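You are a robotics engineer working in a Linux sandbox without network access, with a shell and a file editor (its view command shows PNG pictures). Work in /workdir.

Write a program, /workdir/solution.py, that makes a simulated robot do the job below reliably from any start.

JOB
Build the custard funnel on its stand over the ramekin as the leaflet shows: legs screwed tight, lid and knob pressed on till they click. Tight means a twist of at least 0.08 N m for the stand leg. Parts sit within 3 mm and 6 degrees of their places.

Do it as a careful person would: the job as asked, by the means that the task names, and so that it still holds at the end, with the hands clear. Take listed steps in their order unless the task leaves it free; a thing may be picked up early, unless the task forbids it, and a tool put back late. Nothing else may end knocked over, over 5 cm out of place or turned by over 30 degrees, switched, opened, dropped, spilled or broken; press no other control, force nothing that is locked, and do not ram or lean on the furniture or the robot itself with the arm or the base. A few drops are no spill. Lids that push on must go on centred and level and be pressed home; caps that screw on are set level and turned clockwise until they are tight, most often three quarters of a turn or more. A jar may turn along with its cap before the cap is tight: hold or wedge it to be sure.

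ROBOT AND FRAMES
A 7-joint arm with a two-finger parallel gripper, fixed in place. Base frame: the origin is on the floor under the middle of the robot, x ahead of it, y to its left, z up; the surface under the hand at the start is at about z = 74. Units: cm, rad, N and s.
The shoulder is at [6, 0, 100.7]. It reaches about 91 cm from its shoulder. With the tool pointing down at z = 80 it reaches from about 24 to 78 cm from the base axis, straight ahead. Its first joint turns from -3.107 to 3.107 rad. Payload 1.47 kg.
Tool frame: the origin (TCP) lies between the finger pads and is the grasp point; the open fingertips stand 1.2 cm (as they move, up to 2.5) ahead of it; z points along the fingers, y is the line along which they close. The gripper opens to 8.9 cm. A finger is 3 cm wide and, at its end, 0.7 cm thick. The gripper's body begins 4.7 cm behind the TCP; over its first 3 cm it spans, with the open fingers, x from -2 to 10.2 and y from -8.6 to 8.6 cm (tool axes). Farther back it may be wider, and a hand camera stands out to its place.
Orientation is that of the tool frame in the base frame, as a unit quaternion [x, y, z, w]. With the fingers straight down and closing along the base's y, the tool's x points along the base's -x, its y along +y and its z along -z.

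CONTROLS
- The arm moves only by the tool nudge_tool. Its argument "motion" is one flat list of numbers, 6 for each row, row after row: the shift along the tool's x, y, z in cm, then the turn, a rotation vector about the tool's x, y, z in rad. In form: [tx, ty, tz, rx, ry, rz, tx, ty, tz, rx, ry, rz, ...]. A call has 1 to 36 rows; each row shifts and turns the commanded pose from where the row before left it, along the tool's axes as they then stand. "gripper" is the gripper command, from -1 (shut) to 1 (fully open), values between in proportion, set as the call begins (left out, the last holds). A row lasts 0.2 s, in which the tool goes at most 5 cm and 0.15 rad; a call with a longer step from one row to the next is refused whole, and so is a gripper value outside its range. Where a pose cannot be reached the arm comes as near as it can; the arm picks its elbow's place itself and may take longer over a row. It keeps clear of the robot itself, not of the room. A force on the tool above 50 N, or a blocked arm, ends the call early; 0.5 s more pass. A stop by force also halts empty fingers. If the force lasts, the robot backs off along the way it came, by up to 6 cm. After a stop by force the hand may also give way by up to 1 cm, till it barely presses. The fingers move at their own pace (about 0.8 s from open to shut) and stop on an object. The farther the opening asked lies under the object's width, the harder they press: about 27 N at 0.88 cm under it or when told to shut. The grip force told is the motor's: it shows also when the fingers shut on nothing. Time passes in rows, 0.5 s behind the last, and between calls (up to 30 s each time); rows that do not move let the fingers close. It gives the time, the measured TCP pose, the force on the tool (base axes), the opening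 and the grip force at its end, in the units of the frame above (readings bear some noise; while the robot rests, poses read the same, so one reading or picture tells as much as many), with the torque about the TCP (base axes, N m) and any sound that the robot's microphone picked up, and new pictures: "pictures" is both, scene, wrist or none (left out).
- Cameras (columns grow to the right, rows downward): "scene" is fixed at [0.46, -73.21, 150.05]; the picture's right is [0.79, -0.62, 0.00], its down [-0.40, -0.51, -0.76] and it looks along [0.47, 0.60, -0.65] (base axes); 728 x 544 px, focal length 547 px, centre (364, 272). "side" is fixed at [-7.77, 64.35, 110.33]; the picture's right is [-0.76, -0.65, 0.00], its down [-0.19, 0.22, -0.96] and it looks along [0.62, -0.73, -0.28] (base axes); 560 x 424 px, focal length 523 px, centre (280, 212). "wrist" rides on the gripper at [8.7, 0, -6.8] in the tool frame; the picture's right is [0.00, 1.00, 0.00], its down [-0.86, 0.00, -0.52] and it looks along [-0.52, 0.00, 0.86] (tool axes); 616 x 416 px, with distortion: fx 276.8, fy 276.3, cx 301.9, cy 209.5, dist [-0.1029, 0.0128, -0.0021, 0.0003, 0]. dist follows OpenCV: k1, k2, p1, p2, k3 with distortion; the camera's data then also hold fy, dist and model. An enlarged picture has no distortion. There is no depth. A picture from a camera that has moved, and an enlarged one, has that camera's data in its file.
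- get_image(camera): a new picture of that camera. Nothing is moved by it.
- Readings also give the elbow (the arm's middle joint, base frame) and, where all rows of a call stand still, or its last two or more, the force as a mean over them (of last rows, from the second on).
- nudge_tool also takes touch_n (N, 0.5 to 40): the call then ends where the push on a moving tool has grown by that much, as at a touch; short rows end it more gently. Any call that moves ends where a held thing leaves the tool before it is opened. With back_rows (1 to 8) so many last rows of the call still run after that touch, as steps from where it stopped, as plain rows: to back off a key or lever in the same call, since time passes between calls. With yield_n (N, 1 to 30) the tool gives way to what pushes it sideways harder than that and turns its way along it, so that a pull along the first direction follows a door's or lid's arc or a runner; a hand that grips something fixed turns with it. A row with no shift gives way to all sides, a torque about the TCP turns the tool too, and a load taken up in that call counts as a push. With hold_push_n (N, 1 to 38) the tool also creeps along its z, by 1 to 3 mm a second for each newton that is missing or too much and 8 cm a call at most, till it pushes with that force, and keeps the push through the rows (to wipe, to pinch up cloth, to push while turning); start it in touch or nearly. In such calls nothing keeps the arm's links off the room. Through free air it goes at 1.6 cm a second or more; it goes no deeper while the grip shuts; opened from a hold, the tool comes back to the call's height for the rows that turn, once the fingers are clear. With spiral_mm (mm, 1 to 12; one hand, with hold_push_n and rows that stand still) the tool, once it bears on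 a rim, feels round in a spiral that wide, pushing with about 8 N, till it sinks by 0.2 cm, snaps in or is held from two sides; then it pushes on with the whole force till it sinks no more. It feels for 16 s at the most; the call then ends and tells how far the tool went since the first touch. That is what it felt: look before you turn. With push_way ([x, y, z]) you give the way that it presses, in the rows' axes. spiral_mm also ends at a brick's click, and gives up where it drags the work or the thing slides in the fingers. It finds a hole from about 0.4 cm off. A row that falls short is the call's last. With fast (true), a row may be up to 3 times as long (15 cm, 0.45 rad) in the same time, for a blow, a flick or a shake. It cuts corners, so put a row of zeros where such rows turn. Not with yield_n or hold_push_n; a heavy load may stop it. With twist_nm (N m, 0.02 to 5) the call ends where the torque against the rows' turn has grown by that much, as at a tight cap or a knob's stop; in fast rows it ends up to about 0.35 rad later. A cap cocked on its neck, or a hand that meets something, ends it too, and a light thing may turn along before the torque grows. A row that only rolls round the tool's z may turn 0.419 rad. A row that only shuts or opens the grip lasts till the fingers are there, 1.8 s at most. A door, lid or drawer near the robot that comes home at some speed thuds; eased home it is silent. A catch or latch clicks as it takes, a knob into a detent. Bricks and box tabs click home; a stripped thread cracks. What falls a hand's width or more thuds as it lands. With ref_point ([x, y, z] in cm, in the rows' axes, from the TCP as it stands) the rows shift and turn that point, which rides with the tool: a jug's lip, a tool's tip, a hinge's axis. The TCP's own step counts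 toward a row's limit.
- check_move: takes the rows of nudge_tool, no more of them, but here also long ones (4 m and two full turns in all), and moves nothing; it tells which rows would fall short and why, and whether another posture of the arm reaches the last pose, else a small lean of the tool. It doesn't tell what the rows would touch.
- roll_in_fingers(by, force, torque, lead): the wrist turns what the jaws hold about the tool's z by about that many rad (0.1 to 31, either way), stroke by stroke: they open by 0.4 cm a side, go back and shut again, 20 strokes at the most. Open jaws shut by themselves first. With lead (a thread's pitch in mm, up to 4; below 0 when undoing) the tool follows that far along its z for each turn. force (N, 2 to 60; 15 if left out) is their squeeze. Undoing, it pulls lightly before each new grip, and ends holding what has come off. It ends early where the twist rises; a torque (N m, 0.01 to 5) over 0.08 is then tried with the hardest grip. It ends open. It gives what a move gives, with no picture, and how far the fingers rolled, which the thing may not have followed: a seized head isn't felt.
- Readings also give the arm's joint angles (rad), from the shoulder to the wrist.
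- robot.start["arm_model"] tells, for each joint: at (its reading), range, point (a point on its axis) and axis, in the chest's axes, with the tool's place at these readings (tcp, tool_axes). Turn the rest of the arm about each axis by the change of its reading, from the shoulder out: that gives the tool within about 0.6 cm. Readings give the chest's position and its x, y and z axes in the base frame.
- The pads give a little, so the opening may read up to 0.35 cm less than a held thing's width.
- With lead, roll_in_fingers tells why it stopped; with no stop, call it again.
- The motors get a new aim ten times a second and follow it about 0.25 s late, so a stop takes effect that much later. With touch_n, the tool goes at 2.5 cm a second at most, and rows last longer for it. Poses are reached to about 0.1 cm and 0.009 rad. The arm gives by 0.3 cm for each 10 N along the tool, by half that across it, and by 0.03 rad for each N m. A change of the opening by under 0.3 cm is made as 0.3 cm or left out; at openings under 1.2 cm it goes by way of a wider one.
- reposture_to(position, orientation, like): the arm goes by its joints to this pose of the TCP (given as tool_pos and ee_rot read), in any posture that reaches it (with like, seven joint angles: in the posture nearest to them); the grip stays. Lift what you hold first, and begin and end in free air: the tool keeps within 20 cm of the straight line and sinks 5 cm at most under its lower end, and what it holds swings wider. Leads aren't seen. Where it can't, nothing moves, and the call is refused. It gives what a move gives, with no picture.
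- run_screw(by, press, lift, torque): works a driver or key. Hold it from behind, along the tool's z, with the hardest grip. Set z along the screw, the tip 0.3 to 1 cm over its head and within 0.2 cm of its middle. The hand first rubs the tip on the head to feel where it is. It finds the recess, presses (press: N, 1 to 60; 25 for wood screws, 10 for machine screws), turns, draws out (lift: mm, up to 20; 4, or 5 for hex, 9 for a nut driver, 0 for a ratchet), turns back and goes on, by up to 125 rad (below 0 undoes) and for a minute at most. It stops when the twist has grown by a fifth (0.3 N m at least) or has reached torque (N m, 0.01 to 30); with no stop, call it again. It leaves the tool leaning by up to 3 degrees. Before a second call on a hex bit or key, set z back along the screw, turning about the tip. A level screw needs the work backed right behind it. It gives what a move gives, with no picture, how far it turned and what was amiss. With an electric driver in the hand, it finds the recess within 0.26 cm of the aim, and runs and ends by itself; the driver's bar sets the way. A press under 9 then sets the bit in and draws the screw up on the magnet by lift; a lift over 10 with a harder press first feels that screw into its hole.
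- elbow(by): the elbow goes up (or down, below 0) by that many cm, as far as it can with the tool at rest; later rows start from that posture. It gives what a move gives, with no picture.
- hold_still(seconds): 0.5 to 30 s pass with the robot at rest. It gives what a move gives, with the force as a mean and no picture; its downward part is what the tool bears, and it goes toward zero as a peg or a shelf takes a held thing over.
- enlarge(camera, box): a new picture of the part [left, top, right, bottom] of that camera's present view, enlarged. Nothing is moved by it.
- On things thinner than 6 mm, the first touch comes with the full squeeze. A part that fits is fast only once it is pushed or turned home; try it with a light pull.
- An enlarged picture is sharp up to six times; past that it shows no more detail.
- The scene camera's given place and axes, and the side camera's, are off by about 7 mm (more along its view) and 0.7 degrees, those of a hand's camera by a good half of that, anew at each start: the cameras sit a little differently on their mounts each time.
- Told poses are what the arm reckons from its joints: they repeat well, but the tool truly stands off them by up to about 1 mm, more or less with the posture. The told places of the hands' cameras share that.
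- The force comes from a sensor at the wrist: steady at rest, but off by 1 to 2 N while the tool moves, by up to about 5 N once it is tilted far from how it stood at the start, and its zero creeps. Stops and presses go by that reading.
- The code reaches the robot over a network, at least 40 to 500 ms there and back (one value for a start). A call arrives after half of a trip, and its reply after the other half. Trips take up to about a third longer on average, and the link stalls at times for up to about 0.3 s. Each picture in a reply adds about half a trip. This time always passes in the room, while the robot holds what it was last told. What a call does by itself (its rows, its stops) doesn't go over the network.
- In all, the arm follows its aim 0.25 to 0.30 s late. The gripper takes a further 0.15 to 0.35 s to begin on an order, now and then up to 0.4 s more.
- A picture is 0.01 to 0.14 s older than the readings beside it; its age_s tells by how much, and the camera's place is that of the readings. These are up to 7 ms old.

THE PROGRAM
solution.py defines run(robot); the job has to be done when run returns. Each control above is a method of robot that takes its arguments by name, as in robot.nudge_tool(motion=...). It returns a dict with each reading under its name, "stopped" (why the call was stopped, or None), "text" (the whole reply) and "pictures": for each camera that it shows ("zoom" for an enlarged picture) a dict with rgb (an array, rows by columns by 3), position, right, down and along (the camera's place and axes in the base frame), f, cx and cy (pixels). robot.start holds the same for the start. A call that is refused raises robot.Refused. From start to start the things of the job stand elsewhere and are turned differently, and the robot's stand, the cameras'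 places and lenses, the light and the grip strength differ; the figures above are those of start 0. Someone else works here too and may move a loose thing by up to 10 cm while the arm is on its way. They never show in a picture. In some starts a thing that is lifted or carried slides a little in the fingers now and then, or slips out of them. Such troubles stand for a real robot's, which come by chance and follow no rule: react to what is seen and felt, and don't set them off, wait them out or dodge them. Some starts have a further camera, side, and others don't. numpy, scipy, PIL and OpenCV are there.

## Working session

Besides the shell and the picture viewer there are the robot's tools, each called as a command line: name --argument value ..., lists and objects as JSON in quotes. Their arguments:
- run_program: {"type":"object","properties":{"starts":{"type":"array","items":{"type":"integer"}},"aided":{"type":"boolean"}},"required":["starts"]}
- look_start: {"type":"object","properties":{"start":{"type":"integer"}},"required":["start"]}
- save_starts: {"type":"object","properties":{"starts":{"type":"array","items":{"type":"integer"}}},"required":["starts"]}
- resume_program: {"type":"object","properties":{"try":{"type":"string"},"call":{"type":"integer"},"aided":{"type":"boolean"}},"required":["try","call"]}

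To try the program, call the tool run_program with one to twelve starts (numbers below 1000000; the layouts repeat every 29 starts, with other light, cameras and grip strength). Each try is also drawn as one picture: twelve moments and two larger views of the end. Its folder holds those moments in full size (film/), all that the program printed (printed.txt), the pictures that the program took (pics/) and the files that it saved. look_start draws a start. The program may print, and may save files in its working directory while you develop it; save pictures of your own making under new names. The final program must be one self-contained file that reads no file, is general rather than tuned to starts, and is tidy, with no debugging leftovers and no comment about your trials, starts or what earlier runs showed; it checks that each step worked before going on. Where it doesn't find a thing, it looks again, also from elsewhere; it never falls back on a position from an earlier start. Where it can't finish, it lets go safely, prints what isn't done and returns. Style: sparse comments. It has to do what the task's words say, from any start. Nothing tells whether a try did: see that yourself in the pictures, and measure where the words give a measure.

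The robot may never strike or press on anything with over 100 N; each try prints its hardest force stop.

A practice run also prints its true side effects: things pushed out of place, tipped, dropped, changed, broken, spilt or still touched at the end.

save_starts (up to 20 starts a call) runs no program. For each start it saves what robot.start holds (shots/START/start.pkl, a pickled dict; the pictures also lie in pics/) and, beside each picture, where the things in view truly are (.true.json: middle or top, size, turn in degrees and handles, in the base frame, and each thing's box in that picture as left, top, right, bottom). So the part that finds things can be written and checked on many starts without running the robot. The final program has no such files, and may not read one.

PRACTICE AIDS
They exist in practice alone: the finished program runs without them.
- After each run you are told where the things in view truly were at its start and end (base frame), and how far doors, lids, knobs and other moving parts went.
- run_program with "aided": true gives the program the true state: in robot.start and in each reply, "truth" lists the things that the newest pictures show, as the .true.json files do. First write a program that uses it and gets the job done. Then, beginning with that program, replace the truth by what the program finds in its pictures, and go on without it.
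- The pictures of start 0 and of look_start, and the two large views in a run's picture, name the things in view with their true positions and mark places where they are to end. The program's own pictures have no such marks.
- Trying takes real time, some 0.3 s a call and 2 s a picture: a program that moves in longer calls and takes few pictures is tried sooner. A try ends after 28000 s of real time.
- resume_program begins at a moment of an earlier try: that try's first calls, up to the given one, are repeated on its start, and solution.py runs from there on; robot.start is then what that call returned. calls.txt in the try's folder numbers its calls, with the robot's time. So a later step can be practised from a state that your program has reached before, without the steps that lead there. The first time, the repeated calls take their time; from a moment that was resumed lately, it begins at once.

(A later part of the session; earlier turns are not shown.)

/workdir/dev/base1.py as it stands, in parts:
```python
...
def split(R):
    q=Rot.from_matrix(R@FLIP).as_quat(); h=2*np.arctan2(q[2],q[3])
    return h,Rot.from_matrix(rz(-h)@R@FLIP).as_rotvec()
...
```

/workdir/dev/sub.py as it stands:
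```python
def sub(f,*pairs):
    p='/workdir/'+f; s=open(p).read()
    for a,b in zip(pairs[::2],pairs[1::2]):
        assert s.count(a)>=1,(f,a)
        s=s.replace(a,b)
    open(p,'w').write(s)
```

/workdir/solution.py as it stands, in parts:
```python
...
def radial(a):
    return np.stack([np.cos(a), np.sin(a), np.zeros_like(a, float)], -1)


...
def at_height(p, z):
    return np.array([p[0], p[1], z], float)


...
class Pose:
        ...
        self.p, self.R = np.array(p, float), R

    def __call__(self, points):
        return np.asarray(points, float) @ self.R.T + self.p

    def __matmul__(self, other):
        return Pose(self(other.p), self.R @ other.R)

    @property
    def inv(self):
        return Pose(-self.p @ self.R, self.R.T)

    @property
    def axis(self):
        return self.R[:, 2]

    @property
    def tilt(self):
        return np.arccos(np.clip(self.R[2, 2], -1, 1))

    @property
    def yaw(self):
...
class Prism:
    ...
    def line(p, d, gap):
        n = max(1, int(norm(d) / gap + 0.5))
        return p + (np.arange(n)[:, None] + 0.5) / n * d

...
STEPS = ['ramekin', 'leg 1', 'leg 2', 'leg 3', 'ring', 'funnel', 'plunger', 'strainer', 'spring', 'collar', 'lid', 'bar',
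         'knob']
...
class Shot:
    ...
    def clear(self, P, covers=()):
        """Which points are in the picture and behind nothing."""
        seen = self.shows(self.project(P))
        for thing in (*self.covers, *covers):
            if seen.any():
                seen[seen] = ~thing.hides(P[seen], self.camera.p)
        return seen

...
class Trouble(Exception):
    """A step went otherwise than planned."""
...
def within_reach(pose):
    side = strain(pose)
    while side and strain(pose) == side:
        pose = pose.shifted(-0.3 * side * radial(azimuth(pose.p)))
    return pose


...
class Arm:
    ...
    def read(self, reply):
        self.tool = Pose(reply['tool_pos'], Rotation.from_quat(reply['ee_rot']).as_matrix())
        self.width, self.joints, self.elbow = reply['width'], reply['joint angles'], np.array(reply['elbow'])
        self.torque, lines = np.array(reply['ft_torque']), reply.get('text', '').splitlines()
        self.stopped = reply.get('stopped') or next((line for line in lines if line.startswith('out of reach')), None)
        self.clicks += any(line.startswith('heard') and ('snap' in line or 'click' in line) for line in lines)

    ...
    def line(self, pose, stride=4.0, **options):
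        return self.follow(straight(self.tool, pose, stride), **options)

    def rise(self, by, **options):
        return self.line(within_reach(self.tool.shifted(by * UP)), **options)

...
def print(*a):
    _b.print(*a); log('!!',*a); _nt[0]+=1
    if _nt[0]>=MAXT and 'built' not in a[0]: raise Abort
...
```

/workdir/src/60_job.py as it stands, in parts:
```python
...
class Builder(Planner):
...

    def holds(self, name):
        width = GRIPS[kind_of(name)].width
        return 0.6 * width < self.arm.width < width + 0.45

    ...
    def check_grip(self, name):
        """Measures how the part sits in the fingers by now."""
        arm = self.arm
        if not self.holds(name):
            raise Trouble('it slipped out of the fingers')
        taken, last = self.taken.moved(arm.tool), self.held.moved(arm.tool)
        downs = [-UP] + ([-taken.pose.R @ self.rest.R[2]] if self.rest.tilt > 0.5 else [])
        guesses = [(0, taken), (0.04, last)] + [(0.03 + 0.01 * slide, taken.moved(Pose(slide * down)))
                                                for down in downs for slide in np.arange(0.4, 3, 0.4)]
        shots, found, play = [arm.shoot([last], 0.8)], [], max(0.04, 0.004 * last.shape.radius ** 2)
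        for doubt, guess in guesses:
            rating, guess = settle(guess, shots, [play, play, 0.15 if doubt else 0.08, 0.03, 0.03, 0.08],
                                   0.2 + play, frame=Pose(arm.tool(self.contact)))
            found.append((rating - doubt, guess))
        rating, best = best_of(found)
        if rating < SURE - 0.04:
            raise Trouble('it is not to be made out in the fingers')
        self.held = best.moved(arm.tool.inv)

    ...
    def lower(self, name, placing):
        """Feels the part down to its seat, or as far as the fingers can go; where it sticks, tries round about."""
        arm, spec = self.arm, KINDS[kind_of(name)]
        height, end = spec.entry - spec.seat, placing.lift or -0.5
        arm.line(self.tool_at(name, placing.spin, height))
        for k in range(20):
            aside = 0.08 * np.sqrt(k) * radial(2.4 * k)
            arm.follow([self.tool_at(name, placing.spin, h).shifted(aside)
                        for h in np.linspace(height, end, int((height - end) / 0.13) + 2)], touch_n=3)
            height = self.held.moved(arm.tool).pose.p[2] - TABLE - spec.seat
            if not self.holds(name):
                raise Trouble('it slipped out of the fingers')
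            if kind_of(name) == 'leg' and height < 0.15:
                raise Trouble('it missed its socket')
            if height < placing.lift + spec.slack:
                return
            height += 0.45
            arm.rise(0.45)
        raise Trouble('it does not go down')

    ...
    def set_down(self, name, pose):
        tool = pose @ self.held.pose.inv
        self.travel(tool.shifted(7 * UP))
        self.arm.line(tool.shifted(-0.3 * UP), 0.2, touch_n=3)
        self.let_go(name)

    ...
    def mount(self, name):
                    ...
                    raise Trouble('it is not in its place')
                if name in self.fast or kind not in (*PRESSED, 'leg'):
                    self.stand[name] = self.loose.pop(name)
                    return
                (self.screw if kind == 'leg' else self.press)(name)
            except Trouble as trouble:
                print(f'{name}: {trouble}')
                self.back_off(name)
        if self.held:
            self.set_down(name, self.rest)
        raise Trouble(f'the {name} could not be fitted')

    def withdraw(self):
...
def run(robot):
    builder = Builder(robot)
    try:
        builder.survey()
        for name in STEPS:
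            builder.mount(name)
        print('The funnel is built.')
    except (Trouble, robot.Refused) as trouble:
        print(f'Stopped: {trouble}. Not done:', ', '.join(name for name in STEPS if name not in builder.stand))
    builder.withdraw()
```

```bash
cd /workdir; cat > /tmp/ed.py <<'EOF'
exec(open('dev/sub.py').read())
sub('src/60_job.py',
"""        for k in range(20):
            aside = 0.08 * np.sqrt(k) * radial(2.4 * k)
""",
"""        for k in range(30):
            aside = 0.065 * np.sqrt(k) * radial(2.4 * k)
""",
"""    def holds(self, name):
""",
"""    @property
    def left(self):
        return [name for name in STEPS if name not in self.stand]

    def holds(self, name):
""",
"""        if self.held:
            self.set_down(name, self.rest)
        raise Trouble(f'the {name} could not be fitted')
""",
"""        raise Trouble(f'the {name} could not be fitted')
""",
"""        arm = self.arm
        arm.line(within_reach(Pose(at_height(arm.tool.p, max(arm.tool.p[2], 110)), arm.tool.R)), width=8.9)
""",
"""        \"\"\"Puts back what the hand still holds, and lifts the hand clear.\"\"\"
        if self.held:
            with suppress(Trouble):
                self.set_down(self.left[0], self.rest)
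        self.arm.rise(max(0, 110 - self.arm.tool.p[2]))
""",
"""', '.join(name for name in STEPS if name not in builder.stand))
""",
"""', '.join(builder.left))
""")
EOF
python3 /tmp/ed.py
cat > build.py <<'EOF'
import sys,glob
s='\n\n\n'.join(open(f).read().strip('\n') for f in sorted(glob.glob('/workdir/src/*.py')))+'\n'
for f in sys.argv[1:]: s+='\n\n'+open(f).read()
open('/workdir/solution.py','w').write(s); compile(s,'solution.py','exec'); print(len(s.split('\n')),'lines')
EOF
python3 build.py; tail -62 solution.py; python3 -m pyflakes solution.py 2>&1 | head; awk 'length>125' solution.py | wc -l
python3 - <<'EOF'
import ast,re
s=open('/workdir/solution.py').read()
t=ast.parse(s)
names=set()
for n in ast.walk(t):
    if isinstance(n,(ast.FunctionDef,ast.ClassDef)): names.add(n.name)
for n in t.body:
    if isinstance(n,ast.Assign):
        for x in ast.walk(n.targets[0]):
            if isinstance(x,ast.Name): names.add(x.id)
print([n for n in names if len(re.findall(r'\b'+n+r'\b',s))<2])
EOF
```

```text
1628 lines
        return None if aside or turned or askew else thing.pose.p[2] - seat.p[2]

    def back_off(self, name):
        """After a trouble: notes a lost part, and gets the hand into free air."""
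        arm = self.arm
        if not self.held and arm.width < GRIPS[kind_of(name)].opening - 0.3:
            arm.grip(GRIPS[kind_of(name)].opening)
        arm.rise(np.clip(108 - arm.tool.p[2], 0, 9), stride=1.5)
        if self.held and not self.holds(name):
            self.let_go(name)
            last = self.loose[name]
            self.loose[name] = Thing(last.shape, stance(last.shape, BOARD).shifted(at_height(last.middle, 0)))
        arm.unwind(109 + self.hang(arm.tool))

    def mount(self, name):
        kind, placed, tries = kind_of(name), False, 0
        for _ in range(10):
            try:
                if not placed:
                    if self.held and tries == 3:
                        self.set_down(name, self.rest)
                        self.arm.rise(5)
                        self.search_stand()
                    if not self.held:
                        tries = 0
                        self.fetch(name)
                    tries += 1
                    self.deliver(name, tries - 1)
                    placed = True
                    if kind == 'leg':
                        self.screw(name)
                height = self.inspect(name)
                if height is None or height > KINDS[kind].slack:
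                    placed = name in self.fast
                    raise Trouble('it is not in its place')
                if name in self.fast or kind not in (*PRESSED, 'leg'):
                    self.stand[name] = self.loose.pop(name)
                    return
                (self.screw if kind == 'leg' else self.press)(name)
            except Trouble as trouble:
                print(f'{name}: {trouble}')
                self.back_off(name)
        raise Trouble(f'the {name} could not be fitted')

    def withdraw(self):
        """Puts back what the hand still holds, and lifts the hand clear."""
        if self.held:
            with suppress(Trouble):
                self.set_down(self.left[0], self.rest)
        self.arm.rise(max(0, 110 - self.arm.tool.p[2]))


def run(robot):
    builder = Builder(robot)
    try:
        builder.survey()
        for name in STEPS:
            builder.mount(name)
        print('The funnel is built.')
    except (Trouble, robot.Refused) as trouble:
        print(f'Stopped: {trouble}. Not done:', ', '.join(builder.left))
    builder.withdraw()
python3.13: No module named pyflakes
4
['__call__', 'run', '__matmul__']
```

run_program --starts '[20,21,22,23,24,25,26,27,28,10,11,7]'

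```text
start 20: the program ran to its end; ended at 950 s after 435 calls; force stops 0; side effects: none; picture: runs/028_start20/film.png
truly, at the start (base frame, cm): stand foot middle [46.5, 40.2, 75.1], turned 100.0 degrees; orange ramekin middle [21.0, 36.3, 77.3], turned -140.0 degrees; stand ring middle [16.1, 58.5, 76.3], turned -45.0 degrees; steel funnel middle [31.5, 52.3, 80.8], turned -45.0 degrees; plunger middle [63.2, 31.3, 82.4], turned -46.0 degrees; strainer disc middle [49.1, 13.2, 76.6], turned 19.0 degrees; coil spring middle [75.5, 11.5, 76.5], turned -95.0 degrees; spring collar middle [72.2, 21.9, 76.1], turned -46.0 degrees; finger bar middle [64.7, 17.5, 76.2], turned -46.0 degrees; stand leg middle [22.5, 72.0, 82.7], turned -45.0 degrees; stand leg middle [26.7, 67.7, 82.7], turned -45.0 degrees; stand leg middle [31.0, 63.5, 82.7], turned -45.0 degrees; funnel lid middle [57.0, -0.1, 76.1], turned 91.0 degrees; plunger knob middle [67.3, 7.5, 76.4], turned -95.0 degrees; funnel valve board middle [62.5, 15.4, 75.6], turned -46.0 degrees; funnel leaflet middle [70.2, 48.6, 87.3], turned -44.0 degrees
truly, at the end (base frame, cm): stand foot middle [46.5, 40.2, 75.1], turned 100.0 degrees; orange ramekin middle [46.4, 40.2, 77.6], turned -163.0 degrees; stand ring middle [47.1, 39.4, 89.8], turned -140.0 degrees; steel funnel middle [46.5, 40.1, 86.6], turned -60.0 degrees; plunger middle [46.5, 40.1, 88.6], turned -16.0 degrees; strainer disc middle [46.5, 40.1, 90.0], turned 20.0 degrees; coil spring middle [46.5, 40.2, 89.6], turned -74.0 degrees; spring collar middle [46.5, 40.0, 91.6], turned -15.0 degrees; finger bar middle [46.5, 40.1, 94.4], turned -20.0 degrees; stand leg middle [50.7, 35.2, 83.1], turned 37.0 degrees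; stand leg middle [40.0, 39.0, 83.1], turned 107.0 degrees; stand leg middle [48.7, 46.4, 83.1], turned 104.0 degrees; funnel lid middle [46.5, 40.1, 92.7], turned 119.0 degrees; plunger knob middle [46.6, 40.1, 96.4], turned -72.0 degrees; funnel leaflet middle [70.2, 48.6, 87.3], turned -44.0 degrees; funnel valve board middle [62.5, 15.4, 75.6], turned -46.0 degrees
The funnel is built.

start 21: the program ran to its end; ended at 1057 s after 453 calls; force stops 0; side effects: none; picture: runs/028_start21/film.png
truly, at the start (base frame, cm): stand foot middle [39.0, 33.1, 75.1], turned 80.0 degrees; orange ramekin middle [16.9, 38.1, 77.3], turned -45.0 degrees; stand ring middle [11.2, 54.3, 76.3], turned -45.0 degrees; steel funnel middle [26.6, 48.2, 80.8], turned -45.0 degrees; plunger middle [59.6, 27.8, 82.4], turned -45.0 degrees; strainer disc middle [41.2, 9.5, 76.6], turned 84.0 degrees; coil spring middle [71.7, 4.2, 76.5], turned -59.0 degrees; spring collar middle [68.8, 18.6, 76.1], turned -45.0 degrees; finger bar middle [61.4, 14.0, 76.2], turned -45.0 degrees; stand leg middle [17.6, 67.8, 82.7], turned -45.0 degrees; stand leg middle [21.8, 63.6, 82.7], turned -45.0 degrees; stand leg middle [26.0, 59.3, 82.7], turned -45.0 degrees; funnel lid middle [58.4, 3.8, 76.1], turned 53.0 degrees; plunger knob middle [79.0, 26.8, 75.2], turned -44.0 degrees; funnel valve board middle [59.3, 11.9, 75.6], turned -45.0 degrees; funnel leaflet middle [59.1, 57.4, 87.3], turned -47.0 degrees
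truly, at the end (base frame, cm): stand foot middle [39.0, 33.1, 75.1], turned 80.0 degrees; orange ramekin middle [39.0, 33.1, 77.6], turned -83.0 degrees; stand ring middle [39.6, 33.9, 89.8], turned -40.0 degrees; steel funnel middle [38.9, 33.3, 86.6], turned -63.0 degrees; plunger middle [39.0, 33.4, 88.6], turned -18.0 degrees; strainer disc middle [38.9, 33.3, 90.0], turned 118.0 degrees; coil spring middle [39.0, 33.4, 89.6], turned -28.0 degrees; spring collar middle [39.0, 33.4, 91.6], turned -12.0 degrees; finger bar middle [38.9, 33.4, 94.4], turned -40.0 degrees; stand leg middle [41.2, 26.9, 83.1], turned 38.0 degrees; stand leg middle [32.5, 34.2, 83.1], turned 41.0 degrees; stand leg middle [43.2, 38.1, 83.1], turned 81.0 degrees; funnel lid middle [38.9, 33.3, 92.7], turned 81.0 degrees; plunger knob middle [39.0, 33.4, 96.4], turned -52.0 degrees; funnel stand board middle [17.6, 51.6, 76.7], turned -45.0 degrees
The funnel is built.

start 22: the program ran to its end; ended at 953 s after 437 calls; force stops 0; side effects: none; picture: runs/028_start22/film.png
truly, at the start (base frame, cm): stand foot middle [38.7, -20.8, 75.1], turned -7.0 degrees; orange ramekin middle [25.1, -3.4, 77.3], turned 20.0 degrees; stand ring middle [38.2, 15.0, 76.3], turned -91.0 degrees; steel funnel middle [44.4, -0.4, 80.8], turned -91.0 degrees; plunger middle [51.0, -35.6, 82.4], turned -90.0 degrees; strainer disc middle [27.1, -40.6, 76.6], turned 19.0 degrees; coil spring middle [31.3, -61.4, 76.5], turned 45.0 degrees; spring collar middle [51.0, -48.6, 76.1], turned -90.0 degrees; finger bar middle [42.5, -46.6, 76.2], turned -90.0 degrees; stand leg middle [52.3, 19.7, 82.7], turned -91.0 degrees; stand leg middle [52.2, 13.7, 82.7], turned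 -91.0 degrees; stand leg middle [52.1, 7.7, 82.7], turned -91.0 degrees; funnel lid middle [49.1, -57.7, 76.1], turned -103.0 degrees; plunger knob middle [59.8, -47.5, 75.5], turned 31.0 degrees; funnel valve board middle [39.5, -46.6, 75.6], turned -90.0 degrees; funnel stand board middle [40.6, 8.5, 76.7], turned -91.0 degrees
truly, at the end (base frame, cm): stand foot middle [38.7, -20.8, 75.1], turned -8.0 degrees; orange ramekin middle [38.7, -20.8, 77.6], turned 7.0 degrees; stand ring middle [39.5, -21.3, 89.8], turned -127.0 degrees; steel funnel middle [38.7, -20.7, 86.6], turned -78.0 degrees; plunger middle [38.7, -20.7, 88.6], turned -73.0 degrees; strainer disc middle [38.7, -20.7, 90.0], turned 56.0 degrees; coil spring middle [38.8, -20.8, 89.6], turned 50.0 degrees; spring collar middle [38.7, -20.8, 91.6], turned -58.0 degrees; finger bar middle [38.7, -20.7, 94.4], turned 54.0 degrees; stand leg middle [43.9, -24.8, 83.1], turned 21.0 degrees; stand leg middle [32.6, -23.3, 83.1], turned 25.0 degrees; stand leg middle [39.5, -14.2, 83.1], turned 24.0 degrees; funnel lid middle [38.7, -20.7, 92.7], turned -89.0 degrees; plunger knob middle [38.8, -20.7, 96.4], turned 39.0 degrees; funnel stand board middle [40.6, 8.5, 76.7], turned -91.0 degrees; funnel leaflet middle [72.7, -17.2, 87.3], turned -101.0 degrees
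The funnel is built.

start 23: the program ran to its end; ended at 972 s after 438 calls; force stops 0; side effects: none; picture: runs/028_start23/film.png
truly, at the start (base frame, cm): stand foot middle [42.1, 30.2, 75.1], turned 121.0 degrees; orange ramekin middle [17.6, 34.2, 77.3], turned 145.0 degrees; stand ring middle [16.1, 51.4, 76.3], turned -45.0 degrees; steel funnel middle [31.5, 45.3, 80.8], turned -45.0 degrees; plunger middle [62.0, 25.3, 82.4], turned -42.0 degrees; strainer disc middle [46.2, 3.9, 76.6], turned 137.0 degrees; coil spring middle [76.9, 6.9, 76.5], turned 132.0 degrees; spring collar middle [71.6, 16.6, 76.1], turned -42.0 degrees; finger bar middle [64.4, 11.6, 76.2], turned -42.0 degrees; stand leg middle [22.5, 64.9, 82.7], turned -45.0 degrees; stand leg middle [26.7, 60.7, 82.7], turned -45.0 degrees; stand leg middle [31.0, 56.4, 82.7], turned -45.0 degrees; funnel lid middle [67.4, -3.4, 76.1], turned -169.0 degrees; plunger knob middle [58.5, 4.9, 76.4], turned 173.0 degrees; funnel valve board middle [62.4, 9.4, 75.6], turned -42.0 degrees
truly, at the end (base frame, cm): stand foot middle [42.0, 30.2, 75.1], turned 121.0 degrees; orange ramekin middle [42.0, 30.2, 77.6], turned 146.0 degrees; stand ring middle [42.9, 29.8, 89.8], turned -119.0 degrees; steel funnel middle [42.1, 30.3, 86.6], turned -74.0 degrees; plunger middle [42.1, 30.3, 88.6], turned -23.0 degrees; strainer disc middle [42.1, 30.3, 90.0], turned 159.0 degrees; coil spring middle [42.1, 30.3, 89.6], turned 147.0 degrees; spring collar middle [42.1, 30.4, 91.6], turned -26.0 degrees; finger bar middle [42.1, 30.3, 94.4], turned 120.0 degrees; stand leg middle [47.8, 27.0, 83.1], turned 26.0 degrees; stand leg middle [36.4, 26.8, 83.1], turned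 91.0 degrees; stand leg middle [41.9, 36.8, 83.1], turned 98.0 degrees; funnel lid middle [42.1, 30.3, 92.7], turned -118.0 degrees; plunger knob middle [42.1, 30.4, 96.4], turned -148.0 degrees; funnel stand board middle [22.5, 48.7, 76.7], turned -45.0 degrees; funnel leaflet middle [59.7, 54.9, 87.3], turned -42.0 degrees
The funnel is built.

start 24: the program ran to its end; ended at 1072 s after 457 calls; force stops 0; side effects: none; picture: runs/028_start24/film.png
truly, at the start (base frame, cm): stand foot middle [47.9, 26.5, 75.1], turned 117.0 degrees; orange ramekin middle [25.1, 31.7, 77.3], turned -21.0 degrees; stand ring middle [23.3, 52.7, 76.3], turned -47.0 degrees; steel funnel middle [38.6, 46.0, 80.8], turned -47.0 degrees; plunger middle [70.2, 24.3, 82.4], turned -45.0 degrees; strainer disc middle [59.3, 12.9, 76.6], turned 143.0 degrees; coil spring middle [56.8, -3.5, 74.6], turned -48.0 degrees; spring collar middle [79.4, 15.1, 76.1], turned -45.0 degrees; finger bar middle [72.0, 10.5, 76.2], turned -45.0 degrees; stand leg middle [30.1, 66.0, 82.7], turned -47.0 degrees; stand leg middle [34.2, 61.6, 82.7], turned -47.0 degrees; stand leg middle [38.4, 57.2, 82.7], turned -47.0 degrees; funnel lid middle [67.5, -8.0, 76.1], turned 73.0 degrees; plunger knob middle [88.8, -4.3, 75.2], turned 67.0 degrees; funnel stand board middle [29.6, 49.7, 76.7], turned -47.0 degrees; funnel leaflet middle [76.6, 42.8, 87.3], turned -46.0 degrees
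truly, at the end (base frame, cm): stand foot middle [47.7, 26.6, 75.1], turned 116.0 degrees; orange ramekin middle [47.7, 26.6, 77.6], turned -48.0 degrees; stand ring middle [48.6, 26.1, 89.8], turned -124.0 degrees; steel funnel middle [47.8, 26.6, 86.6], turned -71.0 degrees; plunger middle [47.8, 26.6, 88.6], turned -49.0 degrees; strainer disc middle [47.8, 26.5, 90.0], turned -170.0 degrees; coil spring middle [47.7, 26.6, 89.6], turned -20.0 degrees; spring collar middle [47.7, 26.6, 91.6], turned -33.0 degrees; finger bar middle [47.8, 26.6, 94.4], turned 119.0 degrees; stand leg middle [53.2, 22.9, 83.1], turned 87.0 degrees; stand leg middle [41.8, 23.6, 83.1], turned 87.0 degrees; stand leg middle [48.1, 33.2, 83.1], turned 98.0 degrees; funnel lid middle [47.8, 26.6, 92.7], turned 119.0 degrees; plunger knob middle [88.8, -4.3, 75.2], turned 67.0 degrees; funnel valve board middle [69.9, 8.5, 75.6], turned -45.0 degrees
knob: there is no way to take it
knob: there is no way to take it
knob: there is no way to take it
knob: there is no way to take it
knob: there is no way to take it
knob: there is no way to take it
knob: there is no way to take it
knob: there is no way to take it
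knob: there is no way to take it
knob: there is no way to take it
Stopped: the knob could not be fitted. Not done: knob

start 25: the program ran to its end; ended at 1613 s after 732 calls; force stops 0; side effects: none; picture: runs/028_start25/film.png
truly, at the start (base frame, cm): stand foot middle [34.3, -14.8, 75.1], turned 179.0 degrees; orange ramekin middle [28.4, 5.0, 77.3], turned 3.0 degrees; stand ring middle [36.3, 18.7, 76.3], turned -86.0 degrees; steel funnel middle [43.8, 3.9, 80.8], turned -86.0 degrees; plunger middle [50.3, -31.3, 82.4], turned -89.0 degrees; strainer disc middle [36.9, -31.5, 76.6], turned -133.0 degrees; coil spring middle [59.0, -49.7, 75.6], turned 75.0 degrees; spring collar middle [50.6, -44.3, 76.1], turned -89.0 degrees; finger bar middle [42.1, -42.5, 76.2], turned -89.0 degrees; stand leg middle [50.1, 24.6, 82.7], turned -86.0 degrees; stand leg middle [50.4, 18.6, 82.7], turned -86.0 degrees; stand leg middle [50.8, 12.6, 82.7], turned -86.0 degrees; funnel lid middle [29.3, -57.0, 76.1], turned 154.0 degrees; plunger knob middle [40.7, -50.5, 76.4], turned -116.0 degrees; funnel stand board middle [39.3, 12.4, 76.7], turned -86.0 degrees; funnel leaflet middle [73.6, -11.9, 87.3], turned -82.0 degrees
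truly, at the end (base frame, cm): stand foot middle [34.3, -14.7, 75.1], turned 180.0 degrees; orange ramekin middle [34.4, -14.7, 77.6], turned -40.0 degrees; stand ring middle [34.3, -15.6, 89.8], turned 180.0 degrees; steel funnel middle [34.3, -14.8, 86.6], turned -106.0 degrees; plunger middle [34.4, -14.8, 88.6], turned -81.0 degrees; strainer disc middle [34.3, -14.8, 90.0], turned -127.0 degrees; coil spring middle [34.4, -14.9, 89.6], turned 48.0 degrees; spring collar middle [50.6, -44.3, 76.1], turned -89.0 degrees; finger bar middle [42.1, -42.5, 76.2], turned -89.0 degrees; stand leg middle [34.3, -21.3, 83.1], turned 24.0 degrees; stand leg middle [28.6, -11.4, 83.1], turned 7.0 degrees; stand leg middle [40.0, -11.4, 83.1], turned 36.0 degrees; funnel lid middle [29.3, -57.0, 76.1], turned 154.0 degrees; plunger knob middle [40.7, -50.5, 76.4], turned -116.0 degrees
spring: the way was cut short: stopped in row 10: the held thing left the tool; the commanded pose is now the measured one
spring: it is not to be seen
spring: it is not to be seen
spring: it is not to be seen
spring: it is not to be seen
spring: it is not to be seen
spring: there is no way to take it
spring: it is not in its place
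spring: it is not to be seen
spring: it is not to be seen
Stopped: the spring could not be fitted. Not done: spring, collar, lid, bar, knob

start 26: the program ran to its end; ended at 986 s after 433 calls; force stops 0; side effects: none; picture: runs/028_start26/film.png
truly, at the start (base frame, cm): stand foot middle [46.0, -18.9, 75.1], turned -24.0 degrees; orange ramekin middle [35.4, 0.2, 77.3], turned 2.0 degrees; stand ring middle [43.3, 16.5, 76.3], turned -89.0 degrees; steel funnel middle [50.1, 1.4, 80.8], turned -89.0 degrees; plunger middle [56.8, -37.5, 82.4], turned -90.0 degrees; strainer disc middle [37.6, -39.5, 76.6], turned 129.0 degrees; coil spring middle [45.4, -49.6, 76.5], turned 14.0 degrees; spring collar middle [56.8, -50.5, 76.1], turned -90.0 degrees; finger bar middle [48.3, -48.5, 76.2], turned -90.0 degrees; stand leg middle [57.2, 21.8, 82.7], turned -89.0 degrees; stand leg middle [57.3, 15.8, 82.7], turned -89.0 degrees; stand leg middle [57.4, 9.8, 82.7], turned -89.0 degrees; funnel lid middle [30.2, -53.5, 76.1], turned -1.0 degrees; plunger knob middle [65.2, -50.5, 75.5], turned -58.0 degrees; funnel valve board middle [45.3, -48.5, 75.6], turned -90.0 degrees
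truly, at the end (base frame, cm): stand foot middle [45.9, -18.9, 75.1], turned -25.0 degrees; orange ramekin middle [45.8, -18.9, 77.6], turned 6.0 degrees; stand ring middle [46.5, -19.7, 89.8], turned -145.0 degrees; steel funnel middle [46.0, -18.9, 86.6], turned -93.0 degrees; plunger middle [45.9, -18.9, 88.6], turned -68.0 degrees; strainer disc middle [45.9, -18.9, 90.0], turned 148.0 degrees; coil spring middle [45.9, -18.8, 89.6], turned -1.0 degrees; spring collar middle [45.9, -18.9, 91.6], turned -68.0 degrees; finger bar middle [45.9, -18.8, 94.4], turned -79.0 degrees; stand leg middle [49.6, -24.3, 83.1], turned 27.0 degrees; stand leg middle [39.3, -19.4, 83.1], turned 29.0 degrees; stand leg middle [48.7, -12.9, 83.1], turned 39.0 degrees; funnel lid middle [46.0, -18.9, 92.7], turned 43.0 degrees; plunger knob middle [45.9, -18.8, 96.4], turned -59.0 degrees; funnel stand board middle [45.9, 10.1, 76.7], turned -89.0 degrees; funnel leaflet middle [78.5, -18.9, 87.3], turned -95.0 degrees
The funnel is built.

start 27: the program ran to its end; ended at 970 s after 438 calls; force stops 0; side effects: none; picture: runs/028_start27/film.png
truly, at the start (base frame, cm): stand foot middle [48.3, 34.7, 75.1], turned -64.0 degrees; orange ramekin middle [26.0, 35.7, 77.3], turned -128.0 degrees; stand ring middle [19.7, 53.5, 76.3], turned -45.0 degrees; steel funnel middle [35.2, 47.3, 80.8], turned -45.0 degrees; plunger middle [67.4, 26.5, 82.4], turned -47.0 degrees; strainer disc middle [46.3, 10.8, 76.6], turned -64.0 degrees; coil spring middle [75.0, 7.7, 76.5], turned 78.0 degrees; spring collar middle [76.3, 17.0, 76.1], turned -47.0 degrees; finger bar middle [68.7, 12.7, 76.2], turned -47.0 degrees; stand leg middle [26.2, 67.0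, 82.7], turned -45.0 degrees; stand leg middle [30.4, 62.7, 82.7], turned -45.0 degrees; stand leg middle [34.6, 58.5, 82.7], turned -45.0 degrees; funnel lid middle [87.7, 15.2, 75.8], turned 94.0 degrees; plunger knob middle [78.8, 27.1, 75.5], turned -97.0 degrees; funnel stand board middle [26.1, 50.7, 76.7], turned -45.0 degrees
truly, at the end (base frame, cm): stand foot middle [48.3, 34.6, 75.1], turned -64.0 degrees; orange ramekin middle [48.2, 34.5, 77.6], turned -108.0 degrees; stand ring middle [49.1, 34.9, 89.8], turned -64.0 degrees; steel funnel middle [48.2, 34.5, 86.6], turned -89.0 degrees; plunger middle [48.2, 34.5, 88.6], turned -21.0 degrees; strainer disc middle [48.2, 34.5, 90.0], turned -37.0 degrees; coil spring middle [48.1, 34.4, 89.6], turned 83.0 degrees; spring collar middle [48.2, 34.5, 91.6], turned -29.0 degrees; finger bar middle [48.2, 34.5, 94.4], turned 115.0 degrees; stand leg middle [47.8, 28.0, 83.1], turned 72.0 degrees; stand leg middle [42.8, 38.2, 83.1], turned 96.0 degrees; stand leg middle [54.2, 37.5, 83.1], turned 97.0 degrees; funnel lid middle [48.2, 34.5, 92.7], turned 115.0 degrees; plunger knob middle [48.1, 34.5, 96.4], turned -88.0 degrees; funnel leaflet middle [62.5, 56.1, 87.3], turned -44.0 degrees; funnel stand board middle [26.1, 50.7, 76.7], turned -45.0 degrees
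The funnel is built.

start 28: the program ran to its end; ended at 1009 s after 444 calls; force stops 0; side effects: none; picture: runs/028_start28/film.png
truly, at the start (base frame, cm): stand foot middle [43.7, -16.2, 75.1], turned -79.0 degrees; orange ramekin middle [30.4, 2.5, 77.3], turned -39.0 degrees; stand ring middle [37.9, 19.2, 76.3], turned -93.0 degrees; steel funnel middle [43.7, 3.6, 80.8], turned -93.0 degrees; plunger middle [51.4, -32.4, 82.4], turned -90.0 degrees; strainer disc middle [33.7, -32.7, 76.6], turned -56.0 degrees; coil spring middle [39.4, -54.8, 76.5], turned -1.0 degrees; spring collar middle [51.3, -45.4, 76.1], turned -90.0 degrees; finger bar middle [42.8, -43.3, 76.2], turned -90.0 degrees; stand leg middle [52.2, 23.5, 82.7], turned -93.0 degrees; stand leg middle [51.9, 17.6, 82.7], turned -93.0 degrees; stand leg middle [51.6, 11.6, 82.7], turned -93.0 degrees; funnel lid middle [26.0, -50.1, 76.1], turned -14.0 degrees; plunger knob middle [54.0, -58.0, 76.4], turned -67.0 degrees; funnel valve board middle [39.8, -43.3, 75.6], turned -90.0 degrees
truly, at the end (base frame, cm): stand foot middle [43.6, -16.2, 75.1], turned -79.0 degrees; orange ramekin middle [43.6, -16.1, 77.6], turned -99.0 degrees; stand ring middle [43.3, -17.1, 89.8], turned 161.0 degrees; steel funnel middle [43.6, -16.3, 86.6], turned -100.0 degrees; plunger middle [43.6, -16.3, 88.6], turned -77.0 degrees; strainer disc middle [43.6, -16.3, 90.0], turned -20.0 degrees; coil spring middle [43.5, -16.3, 89.6], turned 48.0 degrees; spring collar middle [43.5, -16.3, 91.6], turned -68.0 degrees; finger bar middle [43.6, -16.3, 94.4], turned -81.0 degrees; stand leg middle [41.5, -22.4, 83.1], turned 5.0 degrees; stand leg middle [39.3, -11.2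, 83.1], turned 33.0 degrees; stand leg middle [50.1, -14.9, 83.1], turned 50.0 degrees; funnel lid middle [43.6, -16.3, 92.7], turned 51.0 degrees; plunger knob middle [43.6, -16.4, 96.4], turned -64.0 degrees; funnel stand board middle [40.2, 12.6, 76.7], turned -93.0 degrees; funnel leaflet middle [70.6, -27.2, 87.3], turned -99.0 degrees
The funnel is built.

start 10: the program ran to its end; ended at 1274 s after 516 calls; force stops 0; side effects: none; picture: runs/028_start10/film.png
truly, at the start (base frame, cm): stand foot middle [46.0, -17.2, 75.1], turned 76.0 degrees; orange ramekin middle [31.2, 2.7, 77.3], turned 20.0 degrees; stand ring middle [40.7, 18.6, 76.3], turned -88.0 degrees; steel funnel middle [47.8, 3.6, 80.8], turned -88.0 degrees; plunger middle [56.8, -32.5, 82.4], turned -90.0 degrees; strainer disc middle [40.3, -36.2, 76.6], turned 12.0 degrees; coil spring middle [65.3, -43.0, 75.6], turned 105.0 degrees; spring collar middle [56.8, -45.5, 76.1], turned -90.0 degrees; finger bar middle [48.3, -43.5, 76.2], turned -90.0 degrees; stand leg middle [54.5, 24.2, 82.7], turned -88.0 degrees; stand leg middle [54.7, 18.2, 82.7], turned -88.0 degrees; stand leg middle [55.0, 12.2, 82.7], turned -88.0 degrees; funnel lid middle [42.9, -55.3, 76.1], turned 107.0 degrees; plunger knob middle [52.7, -48.4, 76.4], turned 123.0 degrees; funnel stand board middle [43.5, 12.2, 76.7], turned -88.0 degrees; funnel leaflet middle [75.7, -7.2, 87.3], turned -86.0 degrees
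truly, at the end (base frame, cm): stand foot middle [45.9, -17.2, 75.1], turned 75.0 degrees; orange ramekin middle [45.9, -17.2, 77.6], turned 24.0 degrees; stand ring middle [46.2, -18.1, 89.8], turned -165.0 degrees; steel funnel middle [45.9, -17.3, 86.6], turned 145.0 degrees; plunger middle [46.0, -17.3, 88.6], turned -85.0 degrees; strainer disc middle [45.9, -17.3, 90.0], turned 41.0 degrees; coil spring middle [46.0, -17.3, 89.6], turned 146.0 degrees; spring collar middle [46.0, -17.4, 91.6], turned -112.0 degrees; finger bar middle [45.9, -17.3, 94.4], turned -104.0 degrees; stand leg middle [47.7, -23.5, 83.1], turned 16.0 degrees; stand leg middle [39.6, -15.5, 83.1], turned 33.0 degrees; stand leg middle [50.6, -12.5, 83.1], turned 25.0 degrees; funnel lid middle [45.9, -17.3, 92.7], turned 148.0 degrees; plunger knob middle [46.0, -17.3, 96.4], turned 153.0 degrees; funnel stand board middle [43.5, 12.2, 76.7], turned -88.0 degrees; funnel leaflet middle [75.7, -7.2, 87.3], turned -86.0 degrees
ramekin: it is no longer where it was
ring: the way was cut short: stopped in row 7: the held thing left the tool; the commanded pose is now the measured one
funnel: it did not come up
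The funnel is built.

start 11: the program ran to its end; ended at 1058 s after 431 calls; force stops 0; side effects: none; picture: runs/028_start11/film.png
truly, at the start (base frame, cm): stand foot middle [41.1, -9.8, 75.1], turned -112.0 degrees; orange ramekin middle [32.5, 11.4, 77.3], turned -180.0 degrees; stand ring middle [38.2, 24.8, 76.3], turned -91.0 degrees; steel funnel middle [44.5, 9.4, 80.8], turned -91.0 degrees; plunger middle [51.8, -27.5, 82.4], turned -90.0 degrees; strainer disc middle [42.6, -28.3, 76.6], turned -94.0 degrees; coil spring middle [34.3, -37.5, 76.5], turned 73.0 degrees; spring collar middle [51.8, -40.5, 76.1], turned -90.0 degrees; finger bar middle [43.3, -38.5, 76.2], turned -90.0 degrees; stand leg middle [52.3, 29.6, 82.7], turned -91.0 degrees; stand leg middle [52.2, 23.6, 82.7], turned -91.0 degrees; stand leg middle [52.1, 17.6, 82.7], turned -91.0 degrees; funnel lid middle [25.2, -43.3, 76.1], turned 151.0 degrees; plunger knob middle [60.1, -43.4, 75.5], turned 90.0 degrees; funnel stand board middle [40.6, 18.3, 76.7], turned -91.0 degrees; funnel leaflet middle [69.4, -6.0, 87.3], turned -91.0 degrees
truly, at the end (base frame, cm): stand foot middle [41.1, -9.7, 75.1], turned -112.0 degrees; orange ramekin middle [41.1, -9.7, 77.6], turned 101.0 degrees; stand ring middle [42.1, -10.1, 89.8], turned -112.0 degrees; steel funnel middle [41.1, -9.7, 86.6], turned -133.0 degrees; plunger middle [41.1, -9.7, 88.6], turned -63.0 degrees; strainer disc middle [41.1, -9.7, 90.0], turned -67.0 degrees; coil spring middle [41.1, -9.7, 89.6], turned 156.0 degrees; spring collar middle [41.1, -9.7, 91.6], turned -57.0 degrees; finger bar middle [41.1, -9.7, 94.4], turned 68.0 degrees; stand leg middle [47.2, -12.2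, 83.1], turned -19.0 degrees; stand leg middle [35.9, -13.8, 83.1], turned 40.0 degrees; stand leg middle [40.2, -3.2, 83.1], turned 63.0 degrees; funnel lid middle [41.1, -9.7, 92.7], turned -153.0 degrees; plunger knob middle [41.1, -9.6, 96.4], turned 105.0 degrees; funnel stand board middle [40.6, 18.3, 76.7], turned -91.0 degrees; funnel leaflet middle [69.4, -6.0, 87.3], turned -91.0 degrees
The funnel is built.

start 7: the program ran to its end; ended at 1086 s after 436 calls; force stops 0; side effects: none; picture: runs/028_start7/film.png
truly, at the start (base frame, cm): stand foot middle [40.1, -10.0, 75.1], turned -118.0 degrees; orange ramekin middle [27.4, 8.8, 77.3], turned 164.0 degrees; stand ring middle [37.0, 26.1, 76.3], turned -89.0 degrees; steel funnel middle [43.8, 10.9, 80.8], turned -89.0 degrees; plunger middle [51.8, -27.5, 82.4], turned -90.0 degrees; strainer disc middle [40.2, -28.9, 76.6], turned 177.0 degrees; coil spring middle [59.7, -36.9, 75.6], turned -178.0 degrees; spring collar middle [51.8, -40.5, 76.1], turned -90.0 degrees; finger bar middle [43.3, -38.5, 76.2], turned -90.0 degrees; stand leg middle [50.9, 31.4, 82.7], turned -89.0 degrees; stand leg middle [51.0, 25.4, 82.7], turned -89.0 degrees; stand leg middle [51.1, 19.4, 82.7], turned -89.0 degrees; funnel lid middle [29.0, -49.9, 76.1], turned -128.0 degrees; plunger knob middle [59.8, -47.7, 75.5], turned -14.0 degrees; funnel stand board middle [39.6, 19.6, 76.7], turned -89.0 degrees; funnel leaflet middle [69.1, -7.9, 87.3], turned -94.0 degrees
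truly, at the end (base frame, cm): stand foot middle [40.1, -10.1, 75.1], turned -119.0 degrees; orange ramekin middle [40.1, -10.0, 77.6], turned 151.0 degrees; stand ring middle [41.0, -10.5, 89.8], turned -119.0 degrees; steel funnel middle [40.2, -10.1, 86.6], turned -114.0 degrees; plunger middle [40.2, -10.1, 88.6], turned -91.0 degrees; strainer disc middle [40.2, -10.1, 90.0], turned -161.0 degrees; coil spring middle [40.3, -10.1, 89.6], turned -156.0 degrees; spring collar middle [40.2, -10.1, 91.6], turned -58.0 degrees; finger bar middle [40.3, -10.1, 94.4], turned 61.0 degrees; stand leg middle [45.9, -13.3, 83.1], turned -10.0 degrees; stand leg middle [34.4, -13.5, 83.1], turned 31.0 degrees; stand leg middle [40.0, -3.5, 83.1], turned 34.0 degrees; funnel lid middle [40.2, -10.1, 92.7], turned -83.0 degrees; plunger knob middle [40.2, -10.1, 96.4], turned 15.0 degrees; funnel leaflet middle [69.1, -7.9, 87.3], turned -94.0 degrees; funnel stand board middle [39.6, 19.6, 76.7], turned -89.0 degrees
The funnel is built.
```

```bash
cd /workdir; cp -r src /tmp/src_028; cp solution.py /tmp/solution_028.py; ls runs/028_start25 ; ls runs/028_start25/pics | tail -150 | tr '\n' ' ' | cut -c1-2500; sed -n 300,345p runs/028_start25/calls.txt | cut -c1-200
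```

```text
calls.txt
film
film.png
pics
printed.txt
solution.py
607_wrist.json 607_wrist.png 610_wrist.json 610_wrist.png 614_wrist.json 614_wrist.png 616_wrist.json 616_wrist.png 618_zoom.json 618_zoom.png 620_zoom.json 620_zoom.png 622_zoom.json 622_zoom.png 624_zoom.json 624_zoom.png 626_zoom.json 626_zoom.png 628_zoom.json 628_zoom.png 631_wrist.json 631_wrist.png 633_wrist.json 633_wrist.png 635_wrist.json 635_wrist.png 637_wrist.json 637_wrist.png 639_zoom.json 639_zoom.png 643_zoom.json 643_zoom.png 646_zoom.json 646_zoom.png 648_zoom.json 648_zoom.png 651_zoom.json 651_zoom.png 653_zoom.json 653_zoom.png 655_zoom.json 655_zoom.png 661_zoom.json 661_zoom.png 662_zoom.json 662_zoom.png 664_zoom.json 664_zoom.png 665_zoom.json 665_zoom.png 673_zoom.json 673_zoom.png 676_zoom.json 676_zoom.png 679_zoom.json 679_zoom.png 681_zoom.json 681_zoom.png 683_wrist.json 683_wrist.png 685_wrist.json 685_wrist.png 687_zoom.json 687_zoom.png 690_zoom.json 690_zoom.png 692_zoom.json 692_zoom.png 694_zoom.json 694_zoom.png 696_wrist.json 696_wrist.png 698_wrist.json 698_wrist.png 700_wrist.json 700_wrist.png 702_wrist.json 702_wrist.png 704_zoom.json 704_zoom.png 706_zoom.json 706_zoom.png 708_zoom.json 708_zoom.png 710_zoom.json 710_zoom.png 712_zoom.json 712_zoom.png 715_zoom.json 715_zoom.png 717_wrist.json 717_wrist.png 719_wrist.json 719_wrist.png 722_wrist.json 722_wrist.png 725_wrist.json 725_wrist.png 727_zoom.json 727_zoom.png 729_zoom.json 729_zoom.png 731_zoom.json 731_zoom.png 733_zoom.json 733_zoom.png 735_zoom.json 735_zoom.png 737_zoom.json 737_zoom.png 740_wrist.json 740_wrist.png 742_wrist.json 742_wrist.png 744_wrist.json 744_wrist.png 746_wrist.json 746_wrist.png 750_zoom.json 750_zoom.png 752_zoom.json 752_zoom.png 754_zoom.json 754_zoom.png 756_zoom.json 756_zoom.png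 758_zoom.json 758_zoom.png 760_zoom.json 760_zoom.png 763_wrist.json 763_wrist.png 766_wrist.json 766_wrist.png 769_wrist.json 769_wrist.png 771_wrist.json 771_wrist.png 773_zoom.json 773_zoom.png 775_zoom.json 775_zoom.png 778_zoom.json 778_zoom.png 780_zoom.json 780_zoom.png 783_zoom.json 783_zoom.png 786_zoom.json 786_zoom.png 
300 706.2 s enlarge
301 709.5 s nudge_tool
302 711.6 s nudge_tool
303 712.6 s nudge_tool
304 716.4 s nudge_tool
305 720.5 s nudge_tool
306 720.8 s enlarge
307 721.1 s enlarge
308 724.0 s nudge_tool
309 724.2 s enlarge
310 724.6 s enlarge
311 726.1 s nudge_tool
312 734.0 s nudge_tool
313 735.3 s nudge_tool
314 736.3 s nudge_tool
315 744.5 s nudge_tool
316 746.0 s nudge_tool
317 747.1 s nudge_tool
318 748.8 s nudge_tool
319 749.0 s enlarge
320 751.1 s nudge_tool
321 751.3 s enlarge
322 756.3 s nudge_tool
323 756.5 s enlarge
324 758.4 s nudge_tool
325 758.6 s enlarge
326 770.6 s nudge_tool
327 770.8 s enlarge
328 774.1 s nudge_tool
329 775.7 s nudge_tool
330 776.6 s nudge_tool
331 780.4 s nudge_tool
332 784.8 s nudge_tool
333 786.6 s nudge_tool
334 788.1 s nudge_tool
335 790.7 s nudge_tool
336 790.9 s enlarge
337 792.8 s nudge_tool
338 793.0 s enlarge
339 795.8 s nudge_tool
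340 796.0 s get_image
341 799.0 s nudge_tool
342 799.2 s get_image
343 802.1 s nudge_tool
344 802.3 s get_image
345 804.6 s nudge_tool
```

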